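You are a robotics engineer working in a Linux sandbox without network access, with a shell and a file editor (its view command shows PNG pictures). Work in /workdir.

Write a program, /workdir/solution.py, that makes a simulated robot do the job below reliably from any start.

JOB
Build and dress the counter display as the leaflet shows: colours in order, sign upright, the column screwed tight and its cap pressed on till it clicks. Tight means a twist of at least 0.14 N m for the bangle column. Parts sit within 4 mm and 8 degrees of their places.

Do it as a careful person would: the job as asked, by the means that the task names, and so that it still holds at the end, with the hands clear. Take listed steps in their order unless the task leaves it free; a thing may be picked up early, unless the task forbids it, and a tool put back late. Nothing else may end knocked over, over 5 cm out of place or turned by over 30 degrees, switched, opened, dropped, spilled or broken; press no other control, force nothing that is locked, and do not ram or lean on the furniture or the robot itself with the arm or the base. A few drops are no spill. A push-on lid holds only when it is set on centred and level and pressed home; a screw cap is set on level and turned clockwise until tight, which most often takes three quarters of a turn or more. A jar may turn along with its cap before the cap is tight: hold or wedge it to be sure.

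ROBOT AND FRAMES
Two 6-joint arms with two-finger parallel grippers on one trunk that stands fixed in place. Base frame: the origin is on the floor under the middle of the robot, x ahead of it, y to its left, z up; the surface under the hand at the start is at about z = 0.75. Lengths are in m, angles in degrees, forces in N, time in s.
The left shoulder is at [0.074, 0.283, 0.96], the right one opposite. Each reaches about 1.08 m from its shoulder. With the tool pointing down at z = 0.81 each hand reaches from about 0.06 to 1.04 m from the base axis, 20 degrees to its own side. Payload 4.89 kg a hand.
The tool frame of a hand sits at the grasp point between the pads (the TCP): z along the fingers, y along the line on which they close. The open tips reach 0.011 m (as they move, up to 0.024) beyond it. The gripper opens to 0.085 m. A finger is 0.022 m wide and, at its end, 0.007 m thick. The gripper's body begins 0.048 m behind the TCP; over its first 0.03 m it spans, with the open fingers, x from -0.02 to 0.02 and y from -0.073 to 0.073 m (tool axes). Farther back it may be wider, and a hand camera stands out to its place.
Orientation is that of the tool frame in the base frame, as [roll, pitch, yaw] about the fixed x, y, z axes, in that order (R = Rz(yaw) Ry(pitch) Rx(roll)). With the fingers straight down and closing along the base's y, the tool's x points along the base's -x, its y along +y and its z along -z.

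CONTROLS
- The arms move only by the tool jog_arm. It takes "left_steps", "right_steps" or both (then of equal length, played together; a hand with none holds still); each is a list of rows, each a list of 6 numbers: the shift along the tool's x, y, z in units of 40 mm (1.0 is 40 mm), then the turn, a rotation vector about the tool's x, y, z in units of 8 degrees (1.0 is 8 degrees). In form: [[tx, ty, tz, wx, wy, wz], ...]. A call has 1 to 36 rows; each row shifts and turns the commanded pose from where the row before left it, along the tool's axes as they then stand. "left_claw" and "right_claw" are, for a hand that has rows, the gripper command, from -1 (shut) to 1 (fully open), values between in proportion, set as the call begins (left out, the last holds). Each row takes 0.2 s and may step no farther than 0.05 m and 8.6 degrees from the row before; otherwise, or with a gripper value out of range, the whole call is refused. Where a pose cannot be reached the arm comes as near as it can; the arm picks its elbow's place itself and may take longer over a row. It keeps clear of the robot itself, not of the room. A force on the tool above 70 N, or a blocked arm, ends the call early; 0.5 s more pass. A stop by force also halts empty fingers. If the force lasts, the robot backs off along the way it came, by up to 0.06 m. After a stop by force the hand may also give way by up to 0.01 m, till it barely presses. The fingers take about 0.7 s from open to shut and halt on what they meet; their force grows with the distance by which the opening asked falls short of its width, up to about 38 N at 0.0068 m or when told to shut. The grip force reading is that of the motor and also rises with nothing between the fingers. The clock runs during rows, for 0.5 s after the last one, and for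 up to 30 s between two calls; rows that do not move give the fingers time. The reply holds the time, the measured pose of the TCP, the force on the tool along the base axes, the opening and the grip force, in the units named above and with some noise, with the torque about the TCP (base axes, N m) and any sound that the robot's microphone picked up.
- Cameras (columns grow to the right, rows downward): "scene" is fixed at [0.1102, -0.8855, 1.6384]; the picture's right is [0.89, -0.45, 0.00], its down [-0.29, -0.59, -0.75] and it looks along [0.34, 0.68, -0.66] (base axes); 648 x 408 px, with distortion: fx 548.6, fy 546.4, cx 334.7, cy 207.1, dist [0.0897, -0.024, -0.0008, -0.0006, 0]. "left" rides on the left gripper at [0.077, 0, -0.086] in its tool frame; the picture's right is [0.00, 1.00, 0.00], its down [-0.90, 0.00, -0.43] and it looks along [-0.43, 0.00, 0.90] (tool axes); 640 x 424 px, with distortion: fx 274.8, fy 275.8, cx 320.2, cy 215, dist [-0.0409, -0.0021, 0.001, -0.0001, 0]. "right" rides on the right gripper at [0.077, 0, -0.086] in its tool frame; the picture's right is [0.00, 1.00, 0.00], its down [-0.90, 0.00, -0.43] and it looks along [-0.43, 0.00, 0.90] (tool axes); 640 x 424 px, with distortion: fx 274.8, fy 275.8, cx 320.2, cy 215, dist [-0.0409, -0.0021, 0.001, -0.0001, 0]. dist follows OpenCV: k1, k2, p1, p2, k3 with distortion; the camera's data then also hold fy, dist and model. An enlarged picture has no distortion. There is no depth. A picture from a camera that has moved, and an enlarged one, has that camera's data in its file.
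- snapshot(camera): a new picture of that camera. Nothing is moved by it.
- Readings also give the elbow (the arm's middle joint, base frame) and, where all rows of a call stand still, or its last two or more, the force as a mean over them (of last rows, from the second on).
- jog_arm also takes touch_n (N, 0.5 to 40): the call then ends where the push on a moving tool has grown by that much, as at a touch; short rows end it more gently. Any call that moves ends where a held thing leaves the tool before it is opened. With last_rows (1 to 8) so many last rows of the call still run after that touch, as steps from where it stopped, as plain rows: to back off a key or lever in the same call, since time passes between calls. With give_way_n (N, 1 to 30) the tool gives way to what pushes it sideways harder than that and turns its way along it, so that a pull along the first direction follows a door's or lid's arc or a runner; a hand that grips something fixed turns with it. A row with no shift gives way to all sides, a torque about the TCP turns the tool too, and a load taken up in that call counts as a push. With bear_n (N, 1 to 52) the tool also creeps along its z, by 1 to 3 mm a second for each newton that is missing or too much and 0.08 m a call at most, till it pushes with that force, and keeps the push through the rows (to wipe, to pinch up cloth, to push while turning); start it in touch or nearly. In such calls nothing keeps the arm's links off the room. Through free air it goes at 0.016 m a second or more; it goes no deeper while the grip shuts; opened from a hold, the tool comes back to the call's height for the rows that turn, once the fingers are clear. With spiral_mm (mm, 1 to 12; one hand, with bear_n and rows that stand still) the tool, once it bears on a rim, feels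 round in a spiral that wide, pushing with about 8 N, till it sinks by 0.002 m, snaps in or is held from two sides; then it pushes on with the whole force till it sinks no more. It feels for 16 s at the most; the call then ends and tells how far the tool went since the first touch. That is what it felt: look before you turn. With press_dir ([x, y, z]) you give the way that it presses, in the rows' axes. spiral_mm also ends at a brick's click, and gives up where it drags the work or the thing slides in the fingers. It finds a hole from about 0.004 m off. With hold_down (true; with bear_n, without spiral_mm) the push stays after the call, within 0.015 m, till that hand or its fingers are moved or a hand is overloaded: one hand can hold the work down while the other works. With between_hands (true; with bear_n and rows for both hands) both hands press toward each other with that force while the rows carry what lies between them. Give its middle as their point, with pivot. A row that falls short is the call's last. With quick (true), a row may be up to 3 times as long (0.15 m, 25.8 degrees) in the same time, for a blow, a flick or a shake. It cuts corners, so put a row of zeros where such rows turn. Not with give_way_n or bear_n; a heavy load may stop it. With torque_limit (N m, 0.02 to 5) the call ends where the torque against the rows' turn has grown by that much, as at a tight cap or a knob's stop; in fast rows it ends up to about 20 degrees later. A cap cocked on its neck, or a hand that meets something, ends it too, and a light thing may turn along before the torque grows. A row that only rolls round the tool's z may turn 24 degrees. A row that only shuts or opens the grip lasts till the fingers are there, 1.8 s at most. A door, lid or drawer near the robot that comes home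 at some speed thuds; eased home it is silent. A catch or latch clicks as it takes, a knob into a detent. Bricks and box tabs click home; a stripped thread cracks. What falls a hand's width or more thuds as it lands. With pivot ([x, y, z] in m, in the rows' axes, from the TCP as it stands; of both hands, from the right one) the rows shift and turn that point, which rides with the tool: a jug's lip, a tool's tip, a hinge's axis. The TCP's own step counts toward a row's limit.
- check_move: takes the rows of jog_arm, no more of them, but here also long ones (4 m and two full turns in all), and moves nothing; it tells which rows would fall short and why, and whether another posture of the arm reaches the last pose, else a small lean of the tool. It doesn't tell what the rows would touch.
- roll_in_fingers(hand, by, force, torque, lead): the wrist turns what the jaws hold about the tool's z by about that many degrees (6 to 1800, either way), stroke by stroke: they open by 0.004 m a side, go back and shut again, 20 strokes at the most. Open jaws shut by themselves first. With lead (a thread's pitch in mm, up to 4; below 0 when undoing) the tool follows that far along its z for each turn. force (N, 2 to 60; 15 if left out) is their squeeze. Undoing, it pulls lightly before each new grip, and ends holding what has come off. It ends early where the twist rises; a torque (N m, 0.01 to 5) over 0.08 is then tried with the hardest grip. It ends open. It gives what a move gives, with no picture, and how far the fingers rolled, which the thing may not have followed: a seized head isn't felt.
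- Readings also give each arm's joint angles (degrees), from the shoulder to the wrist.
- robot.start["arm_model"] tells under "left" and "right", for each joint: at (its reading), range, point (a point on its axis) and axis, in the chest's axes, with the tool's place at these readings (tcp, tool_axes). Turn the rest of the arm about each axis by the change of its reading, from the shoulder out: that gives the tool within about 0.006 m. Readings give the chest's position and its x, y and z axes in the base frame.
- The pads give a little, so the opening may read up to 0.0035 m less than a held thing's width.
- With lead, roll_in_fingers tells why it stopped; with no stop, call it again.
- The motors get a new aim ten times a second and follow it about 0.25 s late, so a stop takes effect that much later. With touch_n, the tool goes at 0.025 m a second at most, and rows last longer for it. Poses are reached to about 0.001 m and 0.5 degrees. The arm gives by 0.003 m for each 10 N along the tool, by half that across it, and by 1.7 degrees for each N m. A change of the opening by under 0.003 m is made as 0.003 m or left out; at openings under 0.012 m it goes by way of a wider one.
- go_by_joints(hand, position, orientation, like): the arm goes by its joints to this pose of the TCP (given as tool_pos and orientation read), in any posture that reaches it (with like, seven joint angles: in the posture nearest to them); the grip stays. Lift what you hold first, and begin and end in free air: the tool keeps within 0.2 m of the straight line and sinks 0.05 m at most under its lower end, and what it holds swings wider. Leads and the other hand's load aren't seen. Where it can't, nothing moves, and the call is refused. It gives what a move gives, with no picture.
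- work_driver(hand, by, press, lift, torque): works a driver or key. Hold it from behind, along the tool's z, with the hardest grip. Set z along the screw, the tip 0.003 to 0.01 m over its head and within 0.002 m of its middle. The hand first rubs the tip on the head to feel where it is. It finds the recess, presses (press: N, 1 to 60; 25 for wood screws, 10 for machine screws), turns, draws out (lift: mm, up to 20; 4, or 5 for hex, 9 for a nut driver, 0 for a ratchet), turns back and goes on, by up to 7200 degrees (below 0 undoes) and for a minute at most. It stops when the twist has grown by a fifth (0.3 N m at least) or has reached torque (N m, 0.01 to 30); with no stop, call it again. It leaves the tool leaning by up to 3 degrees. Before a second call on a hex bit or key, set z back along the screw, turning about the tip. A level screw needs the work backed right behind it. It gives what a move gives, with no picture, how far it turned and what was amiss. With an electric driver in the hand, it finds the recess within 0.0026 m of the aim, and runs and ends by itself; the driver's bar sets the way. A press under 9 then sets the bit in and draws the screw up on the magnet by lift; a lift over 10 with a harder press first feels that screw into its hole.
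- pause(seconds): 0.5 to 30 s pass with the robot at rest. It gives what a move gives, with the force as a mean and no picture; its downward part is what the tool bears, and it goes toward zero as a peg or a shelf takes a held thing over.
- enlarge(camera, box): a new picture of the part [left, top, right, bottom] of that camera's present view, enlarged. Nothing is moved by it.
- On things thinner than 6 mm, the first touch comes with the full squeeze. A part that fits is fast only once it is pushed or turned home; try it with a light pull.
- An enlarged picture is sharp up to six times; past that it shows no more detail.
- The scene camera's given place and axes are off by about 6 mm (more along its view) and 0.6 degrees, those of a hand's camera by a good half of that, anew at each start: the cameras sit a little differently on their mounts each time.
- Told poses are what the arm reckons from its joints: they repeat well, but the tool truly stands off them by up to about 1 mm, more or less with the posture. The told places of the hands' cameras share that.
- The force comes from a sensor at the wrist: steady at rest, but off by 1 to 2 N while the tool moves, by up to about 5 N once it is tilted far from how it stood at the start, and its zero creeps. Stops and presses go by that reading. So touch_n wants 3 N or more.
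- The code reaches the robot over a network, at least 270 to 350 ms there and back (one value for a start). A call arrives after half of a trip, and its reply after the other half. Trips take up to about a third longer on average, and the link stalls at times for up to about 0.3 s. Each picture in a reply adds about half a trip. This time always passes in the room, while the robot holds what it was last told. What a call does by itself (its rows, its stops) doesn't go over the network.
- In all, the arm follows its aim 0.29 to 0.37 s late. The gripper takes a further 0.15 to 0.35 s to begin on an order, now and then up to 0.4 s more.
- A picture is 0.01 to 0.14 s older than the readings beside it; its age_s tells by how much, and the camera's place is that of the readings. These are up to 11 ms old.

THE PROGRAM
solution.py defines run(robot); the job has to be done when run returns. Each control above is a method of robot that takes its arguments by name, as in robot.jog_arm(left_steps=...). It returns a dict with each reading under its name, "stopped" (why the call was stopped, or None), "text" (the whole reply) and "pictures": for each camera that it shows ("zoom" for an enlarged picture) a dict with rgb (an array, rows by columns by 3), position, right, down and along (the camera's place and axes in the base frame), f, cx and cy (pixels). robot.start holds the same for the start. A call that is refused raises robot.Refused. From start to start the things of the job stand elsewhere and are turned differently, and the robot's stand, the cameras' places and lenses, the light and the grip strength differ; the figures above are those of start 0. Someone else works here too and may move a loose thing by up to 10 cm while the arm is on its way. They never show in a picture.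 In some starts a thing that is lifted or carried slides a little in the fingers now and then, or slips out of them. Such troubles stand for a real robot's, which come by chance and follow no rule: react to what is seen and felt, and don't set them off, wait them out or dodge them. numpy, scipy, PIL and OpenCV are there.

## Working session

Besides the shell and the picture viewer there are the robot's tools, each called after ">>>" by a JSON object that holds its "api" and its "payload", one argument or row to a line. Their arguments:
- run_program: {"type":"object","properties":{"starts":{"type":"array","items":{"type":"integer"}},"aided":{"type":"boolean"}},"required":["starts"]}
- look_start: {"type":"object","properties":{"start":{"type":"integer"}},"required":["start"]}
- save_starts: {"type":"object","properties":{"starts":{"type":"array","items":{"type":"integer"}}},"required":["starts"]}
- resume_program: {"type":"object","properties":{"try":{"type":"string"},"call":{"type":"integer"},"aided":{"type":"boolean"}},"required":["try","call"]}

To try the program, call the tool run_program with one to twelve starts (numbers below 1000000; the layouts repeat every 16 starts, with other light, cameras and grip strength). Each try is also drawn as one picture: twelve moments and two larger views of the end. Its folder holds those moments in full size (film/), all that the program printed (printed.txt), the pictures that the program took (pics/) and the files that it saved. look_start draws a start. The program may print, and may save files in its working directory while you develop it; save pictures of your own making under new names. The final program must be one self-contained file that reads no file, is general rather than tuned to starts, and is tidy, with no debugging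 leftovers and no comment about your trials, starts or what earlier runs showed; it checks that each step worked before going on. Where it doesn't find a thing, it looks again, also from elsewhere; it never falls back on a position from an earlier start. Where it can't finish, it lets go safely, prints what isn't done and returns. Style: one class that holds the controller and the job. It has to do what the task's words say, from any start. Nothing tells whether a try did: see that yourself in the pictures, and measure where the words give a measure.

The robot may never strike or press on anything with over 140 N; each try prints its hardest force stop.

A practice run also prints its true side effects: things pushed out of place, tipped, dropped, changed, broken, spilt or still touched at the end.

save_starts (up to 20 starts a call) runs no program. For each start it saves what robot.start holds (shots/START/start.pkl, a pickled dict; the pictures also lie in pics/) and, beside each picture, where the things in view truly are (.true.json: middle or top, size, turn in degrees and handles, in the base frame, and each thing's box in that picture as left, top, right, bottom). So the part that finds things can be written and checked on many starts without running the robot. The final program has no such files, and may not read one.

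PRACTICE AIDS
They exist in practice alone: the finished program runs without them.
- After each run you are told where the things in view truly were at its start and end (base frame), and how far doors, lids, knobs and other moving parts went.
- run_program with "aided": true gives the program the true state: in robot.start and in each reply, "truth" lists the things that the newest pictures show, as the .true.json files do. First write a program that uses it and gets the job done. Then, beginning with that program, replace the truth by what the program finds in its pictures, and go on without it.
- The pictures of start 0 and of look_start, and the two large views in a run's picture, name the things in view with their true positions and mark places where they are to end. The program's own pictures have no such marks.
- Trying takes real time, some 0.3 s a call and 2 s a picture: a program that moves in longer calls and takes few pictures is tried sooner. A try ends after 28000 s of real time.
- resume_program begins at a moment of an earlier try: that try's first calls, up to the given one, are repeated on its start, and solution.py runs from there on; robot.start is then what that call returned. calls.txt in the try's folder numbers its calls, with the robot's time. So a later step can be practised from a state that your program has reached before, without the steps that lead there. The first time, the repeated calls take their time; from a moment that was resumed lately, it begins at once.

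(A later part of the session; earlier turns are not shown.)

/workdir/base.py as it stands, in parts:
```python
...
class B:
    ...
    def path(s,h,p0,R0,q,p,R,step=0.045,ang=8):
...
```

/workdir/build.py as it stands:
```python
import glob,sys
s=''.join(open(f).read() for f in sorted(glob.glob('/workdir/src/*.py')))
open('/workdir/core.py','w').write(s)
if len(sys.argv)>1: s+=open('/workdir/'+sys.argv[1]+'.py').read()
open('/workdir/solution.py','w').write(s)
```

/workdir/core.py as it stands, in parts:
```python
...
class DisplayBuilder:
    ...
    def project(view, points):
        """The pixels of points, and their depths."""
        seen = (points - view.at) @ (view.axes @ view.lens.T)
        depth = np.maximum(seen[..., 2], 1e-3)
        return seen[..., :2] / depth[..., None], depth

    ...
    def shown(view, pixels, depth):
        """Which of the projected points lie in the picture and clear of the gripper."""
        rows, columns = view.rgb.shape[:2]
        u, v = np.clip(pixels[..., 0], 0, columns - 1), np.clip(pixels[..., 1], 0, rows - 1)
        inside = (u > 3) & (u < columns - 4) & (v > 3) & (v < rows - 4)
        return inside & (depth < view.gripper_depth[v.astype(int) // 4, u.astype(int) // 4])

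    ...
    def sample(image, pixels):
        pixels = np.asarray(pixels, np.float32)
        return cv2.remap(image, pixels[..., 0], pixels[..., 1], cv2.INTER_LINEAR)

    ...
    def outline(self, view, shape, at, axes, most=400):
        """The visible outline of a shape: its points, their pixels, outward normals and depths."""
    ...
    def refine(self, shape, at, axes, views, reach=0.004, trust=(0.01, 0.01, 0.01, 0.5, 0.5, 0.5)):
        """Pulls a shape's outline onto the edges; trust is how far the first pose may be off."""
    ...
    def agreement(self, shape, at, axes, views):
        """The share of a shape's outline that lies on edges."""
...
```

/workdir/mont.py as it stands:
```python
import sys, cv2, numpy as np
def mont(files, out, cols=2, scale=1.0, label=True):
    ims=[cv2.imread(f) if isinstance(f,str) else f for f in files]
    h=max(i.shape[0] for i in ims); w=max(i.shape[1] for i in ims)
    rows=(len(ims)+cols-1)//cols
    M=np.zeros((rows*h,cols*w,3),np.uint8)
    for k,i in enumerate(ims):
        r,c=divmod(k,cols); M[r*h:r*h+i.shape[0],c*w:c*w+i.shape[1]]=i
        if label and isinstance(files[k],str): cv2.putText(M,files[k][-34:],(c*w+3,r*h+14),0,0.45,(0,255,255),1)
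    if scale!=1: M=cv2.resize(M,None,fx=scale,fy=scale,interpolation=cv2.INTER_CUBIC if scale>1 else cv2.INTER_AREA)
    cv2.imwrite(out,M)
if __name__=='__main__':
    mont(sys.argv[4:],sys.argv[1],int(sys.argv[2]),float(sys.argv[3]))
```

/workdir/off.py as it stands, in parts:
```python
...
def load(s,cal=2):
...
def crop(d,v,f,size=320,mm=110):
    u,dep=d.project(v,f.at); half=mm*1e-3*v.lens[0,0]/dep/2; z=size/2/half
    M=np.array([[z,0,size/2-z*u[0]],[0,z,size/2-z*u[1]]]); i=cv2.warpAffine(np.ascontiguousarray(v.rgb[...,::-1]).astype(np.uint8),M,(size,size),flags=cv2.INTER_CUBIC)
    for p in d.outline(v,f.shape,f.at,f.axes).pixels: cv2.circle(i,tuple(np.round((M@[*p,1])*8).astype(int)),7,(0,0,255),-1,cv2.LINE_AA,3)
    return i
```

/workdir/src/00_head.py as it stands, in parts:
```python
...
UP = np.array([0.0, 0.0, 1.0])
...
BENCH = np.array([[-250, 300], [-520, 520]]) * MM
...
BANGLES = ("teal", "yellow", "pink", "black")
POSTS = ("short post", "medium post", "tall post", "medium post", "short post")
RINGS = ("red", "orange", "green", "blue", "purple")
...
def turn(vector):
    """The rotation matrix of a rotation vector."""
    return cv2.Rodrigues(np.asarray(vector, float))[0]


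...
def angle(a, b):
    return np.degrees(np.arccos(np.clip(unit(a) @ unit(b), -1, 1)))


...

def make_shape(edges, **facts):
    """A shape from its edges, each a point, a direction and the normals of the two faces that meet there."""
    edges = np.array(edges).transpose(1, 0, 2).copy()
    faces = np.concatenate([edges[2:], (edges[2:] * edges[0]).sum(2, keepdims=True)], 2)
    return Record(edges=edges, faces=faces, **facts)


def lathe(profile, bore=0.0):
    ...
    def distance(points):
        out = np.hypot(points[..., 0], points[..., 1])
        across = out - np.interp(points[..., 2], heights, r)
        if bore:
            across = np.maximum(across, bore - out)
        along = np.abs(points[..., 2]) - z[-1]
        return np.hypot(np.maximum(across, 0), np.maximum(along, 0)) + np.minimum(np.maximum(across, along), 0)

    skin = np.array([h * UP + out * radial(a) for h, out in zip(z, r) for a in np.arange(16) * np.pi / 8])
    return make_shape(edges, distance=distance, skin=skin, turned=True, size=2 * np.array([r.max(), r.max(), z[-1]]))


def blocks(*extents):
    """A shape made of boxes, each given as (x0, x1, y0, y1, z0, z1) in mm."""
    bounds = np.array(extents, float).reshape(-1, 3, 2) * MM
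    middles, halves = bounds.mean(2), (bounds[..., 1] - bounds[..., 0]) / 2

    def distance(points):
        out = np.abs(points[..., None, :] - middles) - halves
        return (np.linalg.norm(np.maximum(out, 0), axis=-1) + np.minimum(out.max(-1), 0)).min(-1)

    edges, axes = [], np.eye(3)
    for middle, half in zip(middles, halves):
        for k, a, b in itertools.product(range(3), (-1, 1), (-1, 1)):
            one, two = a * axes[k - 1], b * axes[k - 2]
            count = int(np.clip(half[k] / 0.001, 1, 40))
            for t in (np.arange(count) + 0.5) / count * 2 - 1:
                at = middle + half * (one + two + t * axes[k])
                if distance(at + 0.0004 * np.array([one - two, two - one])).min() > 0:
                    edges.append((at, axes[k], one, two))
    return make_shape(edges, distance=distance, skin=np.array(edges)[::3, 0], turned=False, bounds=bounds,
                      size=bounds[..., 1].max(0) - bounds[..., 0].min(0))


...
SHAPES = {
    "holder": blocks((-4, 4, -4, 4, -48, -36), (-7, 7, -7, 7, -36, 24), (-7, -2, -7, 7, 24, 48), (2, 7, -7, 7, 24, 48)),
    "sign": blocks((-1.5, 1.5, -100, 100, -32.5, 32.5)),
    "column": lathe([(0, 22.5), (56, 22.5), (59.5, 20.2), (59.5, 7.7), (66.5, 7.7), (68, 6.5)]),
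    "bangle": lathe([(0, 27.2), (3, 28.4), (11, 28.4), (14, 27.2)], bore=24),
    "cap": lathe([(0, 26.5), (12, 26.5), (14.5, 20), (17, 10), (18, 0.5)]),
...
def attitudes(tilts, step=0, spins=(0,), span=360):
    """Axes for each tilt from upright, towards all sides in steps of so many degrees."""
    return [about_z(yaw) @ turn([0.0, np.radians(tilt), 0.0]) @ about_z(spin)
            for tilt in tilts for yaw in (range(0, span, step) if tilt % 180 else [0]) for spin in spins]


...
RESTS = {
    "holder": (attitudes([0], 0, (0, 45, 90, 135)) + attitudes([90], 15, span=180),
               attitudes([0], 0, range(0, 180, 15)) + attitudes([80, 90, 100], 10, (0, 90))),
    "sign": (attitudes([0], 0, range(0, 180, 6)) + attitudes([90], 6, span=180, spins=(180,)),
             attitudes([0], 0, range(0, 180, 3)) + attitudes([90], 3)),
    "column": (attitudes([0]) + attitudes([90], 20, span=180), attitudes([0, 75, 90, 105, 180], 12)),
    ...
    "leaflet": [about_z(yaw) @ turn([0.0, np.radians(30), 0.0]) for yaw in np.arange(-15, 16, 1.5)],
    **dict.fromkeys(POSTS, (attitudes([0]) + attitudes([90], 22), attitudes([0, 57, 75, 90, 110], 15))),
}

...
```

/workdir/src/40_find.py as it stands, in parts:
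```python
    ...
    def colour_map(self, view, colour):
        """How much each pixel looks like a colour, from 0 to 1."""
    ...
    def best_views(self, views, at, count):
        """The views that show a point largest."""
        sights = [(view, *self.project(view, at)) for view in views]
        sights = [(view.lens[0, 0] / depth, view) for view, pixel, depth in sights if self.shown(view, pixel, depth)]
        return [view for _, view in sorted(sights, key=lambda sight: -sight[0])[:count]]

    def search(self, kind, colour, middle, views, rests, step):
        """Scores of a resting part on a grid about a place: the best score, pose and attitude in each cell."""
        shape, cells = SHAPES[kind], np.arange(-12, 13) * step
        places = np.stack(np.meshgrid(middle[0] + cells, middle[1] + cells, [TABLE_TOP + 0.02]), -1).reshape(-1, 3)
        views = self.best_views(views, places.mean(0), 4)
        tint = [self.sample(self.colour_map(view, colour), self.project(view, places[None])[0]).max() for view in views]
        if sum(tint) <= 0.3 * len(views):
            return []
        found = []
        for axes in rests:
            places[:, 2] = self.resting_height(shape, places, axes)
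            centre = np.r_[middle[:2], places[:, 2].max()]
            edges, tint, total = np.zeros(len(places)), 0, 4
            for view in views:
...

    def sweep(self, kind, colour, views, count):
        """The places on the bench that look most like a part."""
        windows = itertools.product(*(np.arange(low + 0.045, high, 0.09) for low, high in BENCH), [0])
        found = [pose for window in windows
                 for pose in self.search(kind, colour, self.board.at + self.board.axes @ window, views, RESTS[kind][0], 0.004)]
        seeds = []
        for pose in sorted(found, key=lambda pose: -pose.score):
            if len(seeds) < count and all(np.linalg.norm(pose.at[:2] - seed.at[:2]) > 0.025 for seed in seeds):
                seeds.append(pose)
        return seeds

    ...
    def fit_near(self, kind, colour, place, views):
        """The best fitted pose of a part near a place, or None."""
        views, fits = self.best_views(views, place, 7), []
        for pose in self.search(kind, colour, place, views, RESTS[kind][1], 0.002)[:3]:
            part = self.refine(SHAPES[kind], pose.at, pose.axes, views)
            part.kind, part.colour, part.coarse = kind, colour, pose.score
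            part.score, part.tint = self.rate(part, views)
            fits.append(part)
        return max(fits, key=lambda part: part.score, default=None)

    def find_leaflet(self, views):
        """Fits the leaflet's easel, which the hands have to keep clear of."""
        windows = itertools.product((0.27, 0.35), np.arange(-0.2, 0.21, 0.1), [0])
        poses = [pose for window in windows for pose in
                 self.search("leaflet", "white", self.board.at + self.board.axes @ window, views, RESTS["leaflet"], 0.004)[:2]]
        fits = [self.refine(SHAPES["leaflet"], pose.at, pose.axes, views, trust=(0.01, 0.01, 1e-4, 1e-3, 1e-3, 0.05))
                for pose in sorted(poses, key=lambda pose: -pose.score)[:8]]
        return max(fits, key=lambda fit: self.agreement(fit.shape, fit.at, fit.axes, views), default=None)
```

View /workdir/v/a.png

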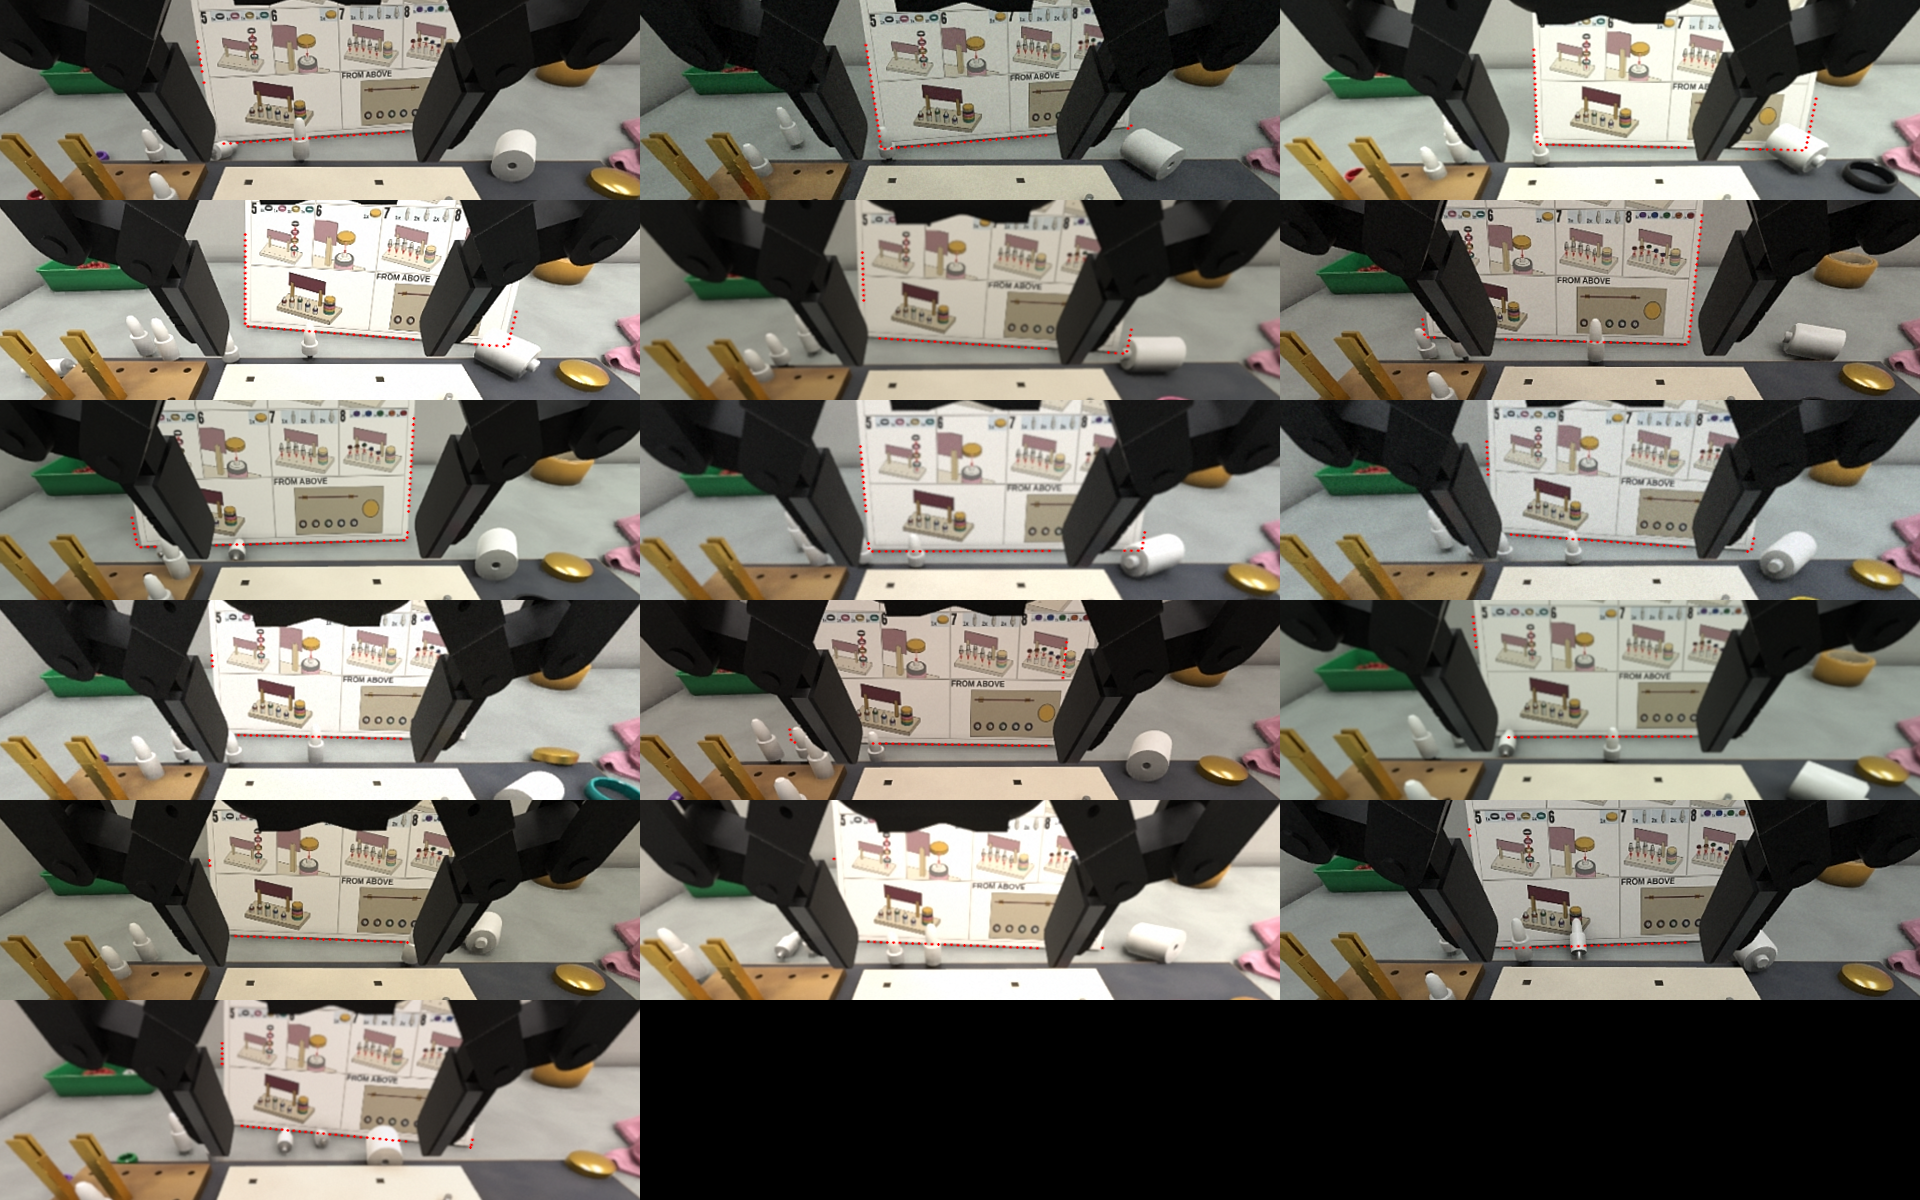

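```bash
cd /workdir && python3 - <<'E'
s=open('src/00_head.py').read()
s=s.replace('''def make_shape(edges, **facts):
    """A shape from its edges, each a point, a direction and the normals of the two faces that meet there."""
    edges = np.array(edges).transpose(1, 0, 2).copy()
    faces = np.concatenate([edges[2:], (edges[2:] * edges[0]).sum(2, keepdims=True)], 2)
    return Record(edges=edges, faces=faces, **facts)
''','''def make_shape(edges, distance, skin, **facts):
    """A shape from its edges, each a point, a direction and the normals of the two faces that meet there."""
    edges = np.array(edges).transpose(1, 0, 2).copy()
    faces = np.concatenate([edges[2:], (edges[2:] * edges[0]).sum(2, keepdims=True)], 2)
    core = np.random.default_rng(0).uniform(skin.min(0), skin.max(0), (1500, 3))
    return Record(edges=edges, faces=faces, distance=distance, skin=skin, size=np.ptp(skin, axis=0),
                  core=core[distance(core) < -0.001][:120], **facts)
''')
s=s.replace("make_shape(edges, distance=distance, skin=skin, turned=True, size=2 * np.array([r.max(), r.max(), z[-1]]))","make_shape(edges, distance, skin, turned=True)")
s=s.replace('''make_shape(edges, distance=distance, skin=np.array(edges)[::3, 0], turned=False, bounds=bounds,
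                      size=bounds[..., 1].max(0) - bounds[..., 0].min(0))''','''make_shape(edges, distance, np.array(edges)[::3, 0], turned=False, bounds=bounds)''')
s=s.replace('''    **dict.fromkeys(POSTS, (attitudes([0]) + attitudes([90], 22), attitudes([0, 57, 75, 90, 110], 15))),
''','''    **{kind: (attitudes([0, 90] if kind == "medium post" else [0], 22), attitudes([0, 57, 75, 90, 110], 15))
       for kind in POSTS},
''')
open('src/00_head.py','w').write(s)
s=open('src/40_find.py').read()
s=s.replace("        views = self.best_views(views, places.mean(0), 4)\n","")
a=s.index('    def sweep'); b=s.index('    def find_leaflet')
s=s[:a]+'''    def sweep(self, kind, colour, views):
        """The places on the bench that look like a part, the best first."""
        found = []
        for window in itertools.product(*(np.arange(low + 0.04, high, 0.08) for low, high in BENCH), [-0.01]):
            middle = self.board.at + self.board.axes @ window
            found += self.search(kind, colour, middle, self.best_views(views, middle, 5), RESTS[kind][0], 0.004)
        return sorted(found, key=lambda pose: -pose.score)

    def behind_leaflet(self, point):
        local = (point - self.leaflet.at) @ self.leaflet.axes
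        return local[0] > 0 and abs(local[1]) < self.leaflet.shape.size[1] / 2 + 0.01

    def rate(self, part, views):
        """How well a part in its pose explains the pictures, by its edges and its colour."""
        tint = [0.0]
        for view in views:
            pixels, depth = self.project(view, part.at + part.shape.core @ part.axes.T)
            tint += list(self.sample(self.colour_map(view, part.colour), [pixels])[0, self.shown(view, pixels, depth)])
        part.tint = np.mean(tint)
        return self.agreement(part.shape, part.at, part.axes, views) * min(1.0, np.mean(tint) / 0.6) ** 0.7

    def fit_near(self, kind, colour, place, views):
        """The fitted poses of a part near a place."""
        views, fits = self.best_views(views, place, 8), []
        for pose in self.search(kind, colour, place, views[:5], RESTS[kind][1], 0.002)[:3]:
            part = self.refine(SHAPES[kind], pose.at, pose.axes, views)
            part.kind, part.colour = kind, colour
            part.score = self.rate(part, views)
            fits.append(part)
        return fits

    @staticmethod
    def gap(one, other):
        """How far two things are apart; below zero they overlap."""
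        points = one.at + np.vstack([one.shape.core, one.shape.skin]) @ one.axes.T
        return other.shape.distance((points - other.at) @ other.axes).min()

    def identify(self, wanted, views, known):
        """Looks for the wanted parts, each a kind and a colour, in the pictures, beside those that are known."""
        fits = []
        for colour in {colour for _, colour in wanted}:
            for is_post in (False, True):
                kinds = [kind for kind, tint in wanted if tint == colour and (kind in POSTS) == is_post]
                for family in [set(kinds)] if is_post else [{kind} for kind in set(kinds)]:
                    poses = [pose for kind in (set(POSTS) if family & set(POSTS) else family) for pose in self.sweep(kind, colour, views)]
                    seeds, most = [], 2 + 2 * sum(kind in family for kind in kinds)
                    for pose in sorted(poses, key=lambda pose: -pose.score):
                        if (len(seeds) < most and not self.behind_leaflet(pose.at)
                                and all(np.linalg.norm(pose.at[:2] - other.at[:2]) > 0.02 for other in seeds + known)):
                            seeds.append(pose)
                    fits += [fit for seed in seeds for kind in family for fit in self.fit_near(kind, colour, seed.at, views)]
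        self.fits = fits
        found, missing = [], list(wanted)
        for fit in sorted(fits, key=lambda fit: -fit.score):
            if (fit.kind, fit.colour) in missing and fit.score > 0.25 and all(self.gap(fit, other) > -0.003 for other in found + known):
                found.append(fit)
                missing.remove((fit.kind, fit.colour))
        return found

'''+s[b:]
s=s.replace("[:8]]\n        return max","[:12]]\n        return max")
open('src/40_find.py','w').write(s)
E
python3 build.py; cat > t_id.py <<'E'
from off import *
import sys
W=[('holder','gold')]*2+[('sign','wine'),('column','white'),('cap','gold')]+[('bangle',c) for c in BANGLES]+[(k,'white') for k in POSTS]+[('ring',c) for c in RINGS]
N={'holder':'sign holder','sign':'display sign','ring':'resin ring','bangle':'small resin bangle'}
for s in map(int,sys.argv[1:]):
    d,V,T=load(s); t0=time.time(); d.leaflet=d.find_leaflet(V)
    F=d.identify(W,V,[]); o=[]
    for f in F:
        c=[t for t in T if t['name']==N.get(f.kind,f.kind.replace(' ',' ring '))]; e=[np.linalg.norm(f.at-t['centre'])*1e3 for t in c]
        tilt=angle(f.axes[:,2],UP); tag=(f.kind[0]+'P' if 'post' in f.kind else f.colour[:3] if f.kind in('ring','bangle') else f.kind[:3])+f'{f.score:.2f}'[1:]
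        if e:
            t=c[np.argmin(e)]; dt=min(abs(tilt-t['tilt']),abs(180-tilt-t['tilt']) if f.kind in('ring','bangle','sign') else 999)
            if (min(e)>2.5 or dt>8) and not(f.colour=='black' and min(e)>40): tag+=f'(!{min(e):.1f}mm,{dt:.0f})'
        o.append(tag)
    rest=sorted([f for f in d.fits if all(d.gap(f,g)>-0.003 for g in F)],key=lambda f:-f.score)[:2]
    print(s,f'{time.time()-t0:.0f}s',len(F),round(d.leaflet.at[1]-d.base.at[1],2),*o,'| next',[(f.kind,round(float(f.score),2)) for f in rest],flush=True)
    pickle.dump([(f.kind,f.colour,f.at,f.axes,f.score) for f in F+[NS(kind='leaflet',colour='white',score=1,at=d.leaflet.at,axes=d.leaflet.axes)]],open(f'v/found{s}.pkl','wb'))
E
export OMP_NUM_THREADS=1 OPENBLAS_NUM_THREADS=1; (python3 t_id.py 1 5 10 & python3 t_id.py 13 14 15; wait)
```

```text
1 165s 19 -0.04 blu.87 tea.83 pur.82 yel.81 red.81 col.80 cap.79 ora.79 pin.78 sP.77 tP.73 sig.71 gre.70(!0.8mm,11) mP.68 sP.67 hol.64 mP.61 bla.61 hol.60 | next [('ring', 0.87), ('ring', 0.87)]
13 167s 19 0.01 pin.87 gre.83 blu.82 yel.81 cap.81 pur.76 sP.73 mP.72 red.72 ora.67 hol.65 mP.64 tea.63 hol.63 tP.62(!280.3mm,58) sig.61 bla.59 col.52 sP.49(!372.6mm,4) | next [('bangle', 0.87), ('ring', 0.83)]
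5 143s 19 0.1 tP.83 pur.82 pin.77 cap.76 yel.76 tea.75 sP.73 ora.72 blu.72 mP.71 col.70 sig.69 hol.66 mP.66 red.63(!0.6mm,11) hol.63 gre.58 bla.55 sP.55 | next [('ring', 0.82), ('ring', 0.82)]
14 142s 19 -0.0 pin.86 gre.84 cap.82 blu.82 col.82 yel.81 mP.81 mP.76 red.76 sP.75 tea.74 sig.74 ora.71 tP.64 bla.62 hol.61 hol.57 sP.56 pur.44(!0.8mm,9) | next [('bangle', 0.86), ('bangle', 0.86)]
15 98s 19 -0.02 blu.87 tea.85 red.84 pin.80 tP.77 cap.77 yel.76 col.72 sP.71 ora.68 mP.68 sP.67 gre.66(!1.9mm,12) hol.66 sig.64 hol.59 mP.56(!347.5mm,62) pur.55 bla.50(!3.2mm,2) | next [('ring', 0.87), ('ring', 0.87)]
10 106s 19 0.04 blu.88 gre.84 yel.84 pin.83 col.83 red.82 tP.80 mP.79 ora.79 cap.78 sP.74 tea.71 sig.68 mP.67 hol.65 sP.64 pur.63 bla.63 hol.60 | next [('ring', 0.88), ('ring', 0.87)]
```

```bash
cd /workdir && cat > t_v.py <<'E'
from off import *
import sys
ims=[]
for s in map(int,sys.argv[1:]):
    d,V,T=load(s); F=[NS(kind=k,colour=c,at=a,axes=x,score=sc,shape=SHAPES[k]) for k,c,a,x,sc in pickle.load(open(f'v/found{s}.pkl','rb'))]
    P=[t for t in T if 'post' in t['name']]
    for f in F:
        if 'post' in f.kind and min(np.linalg.norm(f.at-t['centre']) for t in P if t['name'][0]==f.kind[0])>0.003:
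            print(s,'false',f.kind,(f.at-d.base.at).round(3)); ims+=([crop(d,v,f,240) for v in d.best_views(V,f.at,8)]+[np.zeros((240,240,3),np.uint8)]*8)[:8]
    for t in P:
        if min(np.linalg.norm(f.at-t['centre']) for f in F if f.kind[0]==t['name'][0])>0.003:
            f=NS(at=np.array(t['centre']),axes=turn([0,np.radians(t['tilt']),0]),shape=SHAPES[t['name'].replace('ring ','')]); print(s,'missed',t,(f.at-d.base.at).round(3))
            ims+=([crop(d,v,f,240) for v in d.best_views(V,f.at,8)]+[np.zeros((240,240,3),np.uint8)]*8)[:8]
mont(ims,'v/a.png',8)
E
python3 t_v.py 13 15; python3 - <<'E'
import sys; sys.path.insert(0,'/workdir')
from off import *
import cProfile,pstats
d,V,T=load(13)
cProfile.run("d.sweep('medium post','white',V)",'/tmp/p'); pstats.Stats('/tmp/p').sort_stats('tottime').print_stats(12)
E
```

```text
13 false tall post [-0.182  0.331  0.006]
13 false short post [-0.215  0.3   -0.005]
13 missed {'name': 'short ring post', 'centre': [0.75, 0.202, 0.776], 'size': [0.023, 0.023, 0.052], 'yaw': -19.0, 'tilt': 0, 'foot_top_z': [0.75, 0.802]} [ 0.155  0.252 -0.005]
13 missed {'name': 'tall ring post', 'centre': [0.688, 0.339, 0.79], 'size': [0.023, 0.023, 0.08], 'yaw': 132.0, 'tilt': 0, 'foot_top_z': [0.75, 0.83]} [0.093 0.389 0.009]
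15 false medium post [-0.182  0.328  0.008]
15 missed {'name': 'medium ring post', 'centre': [0.699, 0.293, 0.783], 'size': [0.023, 0.023, 0.066], 'yaw': 48.0, 'tilt': 0, 'foot_top_z': [0.75, 0.816]} [0.155 0.243 0.001]
Tue Dec 29 01:28:59 2026    /tmp/p

         1790387 function calls in 12.188 seconds

   Ordered by: internal time
   List reduced from 143 to 12 due to restriction <12>

   ncalls  tottime  percall  cumtime  percall filename:lineno(function)
       91    3.501    0.038   12.152    0.134 /workdir/core.py:534(search)
    12632    2.090    0.000    2.090    0.000 {remap}
     1602    1.535    0.001    3.199    0.002 /workdir/core.py:487(resting_height)
     7722    1.409    0.000    1.631    0.000 /workdir/core.py:482(ground)
     6120    0.691    0.000    1.965    0.000 /workdir/core.py:389(outline)
    49646    0.643    0.000    0.643    0.000 {method 'reduce' of 'numpy.ufunc' objects}
     6105    0.263    0.000    0.888    0.000 /workdir/core.py:510(edge_map)
     6120    0.172    0.000    0.233    0.000 /workdir/core.py:123(distance)
    44502    0.135    0.000    0.135    0.000 {method 'astype' of 'numpy.ndarray' objects}
       75    0.111    0.001    0.111    0.001 {GaussianBlur}
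     7758    0.094    0.000    0.163    0.000 /workdir/core.py:289(shown)
```

View /workdir/v/a.png

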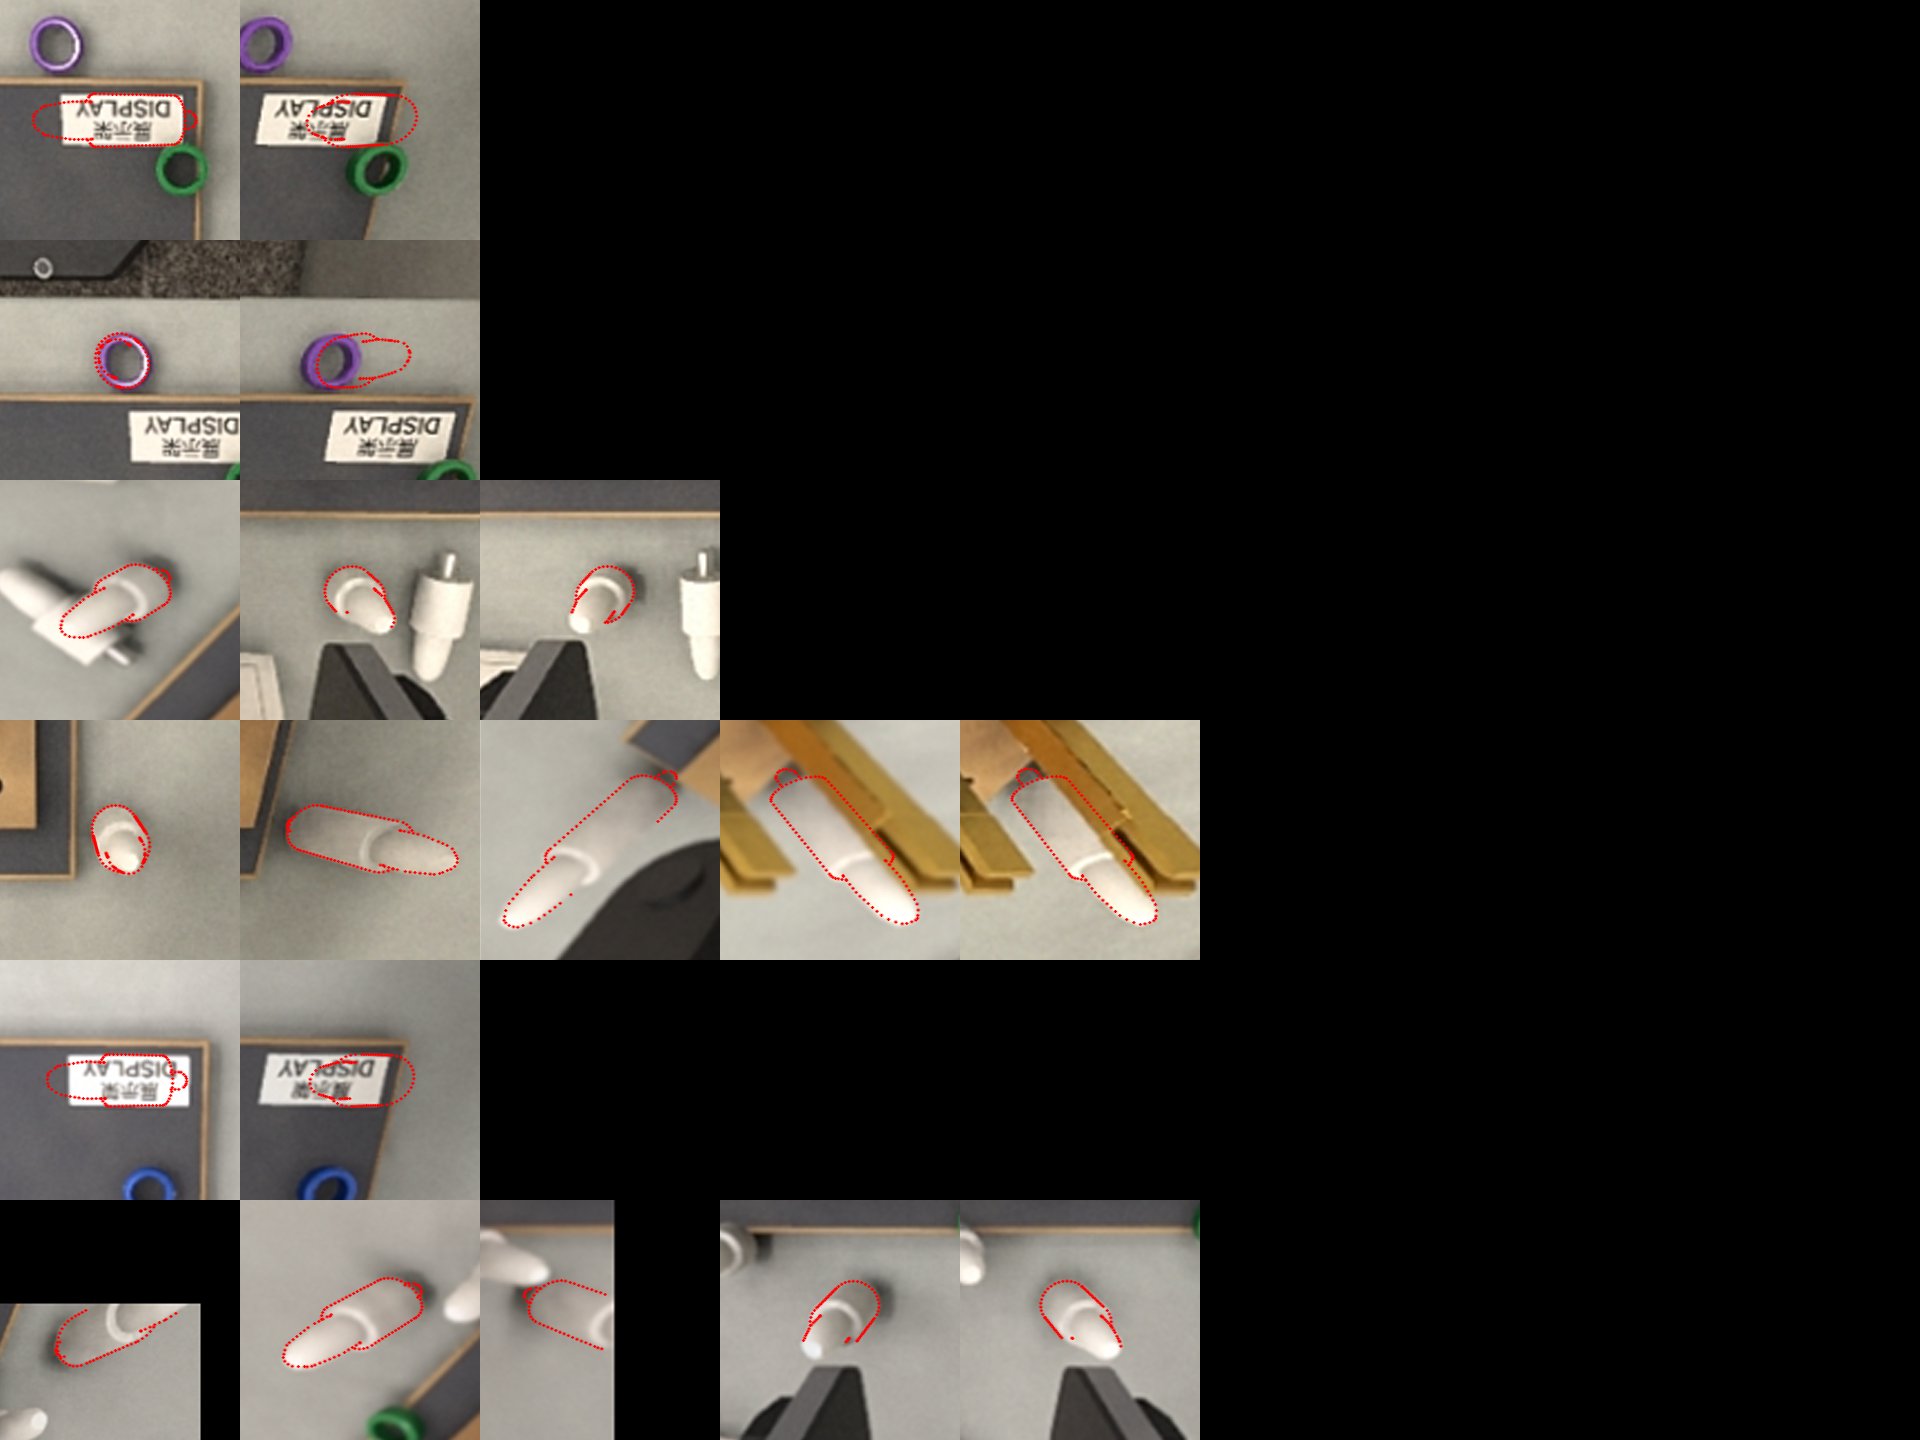

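```bash
cd /workdir && python3 - <<'E'
from off import *
for s in (1,4,13,15):
    d,V,T=load(s)
    for v in (V[1],V[10]):
        t=v.tones; sl=np.linalg.norm(t[:,2:]-t[:,:-2],axis=2); g=np.exp(t[:,1:-1,0]); free=np.isinf(v.gripper_depth).repeat(4,0).repeat(4,1)[:424,1:639]
        print(s,v.hand,[ (lo,np.percentile(sl[free&(g>lo)&(g<lo*1.4)],[30,60]).round(4).tolist()) for lo in (50,70,100,140,196) if (free&(g>lo)&(g<lo*1.4)).sum()>3000], np.median((sl*g)[free]).round(2))
    e=[]
    for t in T:
        if 'post' in t['name'] and t['tilt']==0 and t['foot_top_z'][0]<0.755:
            sh=SHAPES[t['name'].replace('ring ','')]
            for v in d.best_views(V,np.array(t['centre']),4):
                l=d.outline(v,sh,np.array(t['centre']),np.eye(3)); st=np.arange(-3,4); tt=d.sample(v.tones,l.pixels[:,None]+st[:,None]*l.flat[:,None]); e+=list(np.linalg.norm(tt[:,2:]-tt[:,:-2],axis=2).max(1))
    if e: print('  post edges',np.percentile(e,[10,25,50,75,90]).round(3))
E
```

```text
1 right [(50, [0.0295, 0.0452]), (70, [0.033, 0.0593]), (100, [0.017, 0.026]), (140, [0.0128, 0.0193])] 2.79
1 left [(50, [0.0426, 0.0779]), (70, [0.0253, 0.0401]), (100, [0.0157, 0.024]), (140, [0.0129, 0.0194]), (196, [0.0091, 0.0137])] 2.66
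  post edges [0.055 0.081 0.138 0.191 0.283]
4 right [(50, [0.0165, 0.071]), (70, [0.0081, 0.0128]), (100, [0.0136, 0.0392]), (140, [0.0048, 0.0079]), (196, [0.0032, 0.0048])] 1.1
4 left [(50, [0.0417, 0.0897]), (70, [0.0114, 0.0221]), (100, [0.0098, 0.0178]), (140, [0.0058, 0.0091]), (196, [0.0037, 0.0059])] 1.36
  post edges [0.032 0.061 0.11  0.172 0.254]
13 right [(50, [0.0125, 0.021]), (70, [0.0092, 0.0153]), (100, [0.0094, 0.0207]), (140, [0.0059, 0.0119]), (196, [0.004, 0.0065])] 1.32
13 left [(70, [0.0248, 0.0504]), (100, [0.0157, 0.0252]), (140, [0.0094, 0.0143]), (196, [0.0058, 0.0097])] 2.22
  post edges [0.049 0.097 0.174 0.27  0.366]
15 right [(50, [0.012, 0.0196]), (70, [0.013, 0.039]), (100, [0.0077, 0.0128]), (140, [0.0061, 0.0167]), (196, [0.0036, 0.0062])] 1.27
15 left [(70, [0.013, 0.0233]), (100, [0.0125, 0.0265]), (140, [0.0066, 0.0101]), (196, [0.0044, 0.0067])] 1.53
  post edges [0.048 0.086 0.136 0.203 0.293]
```

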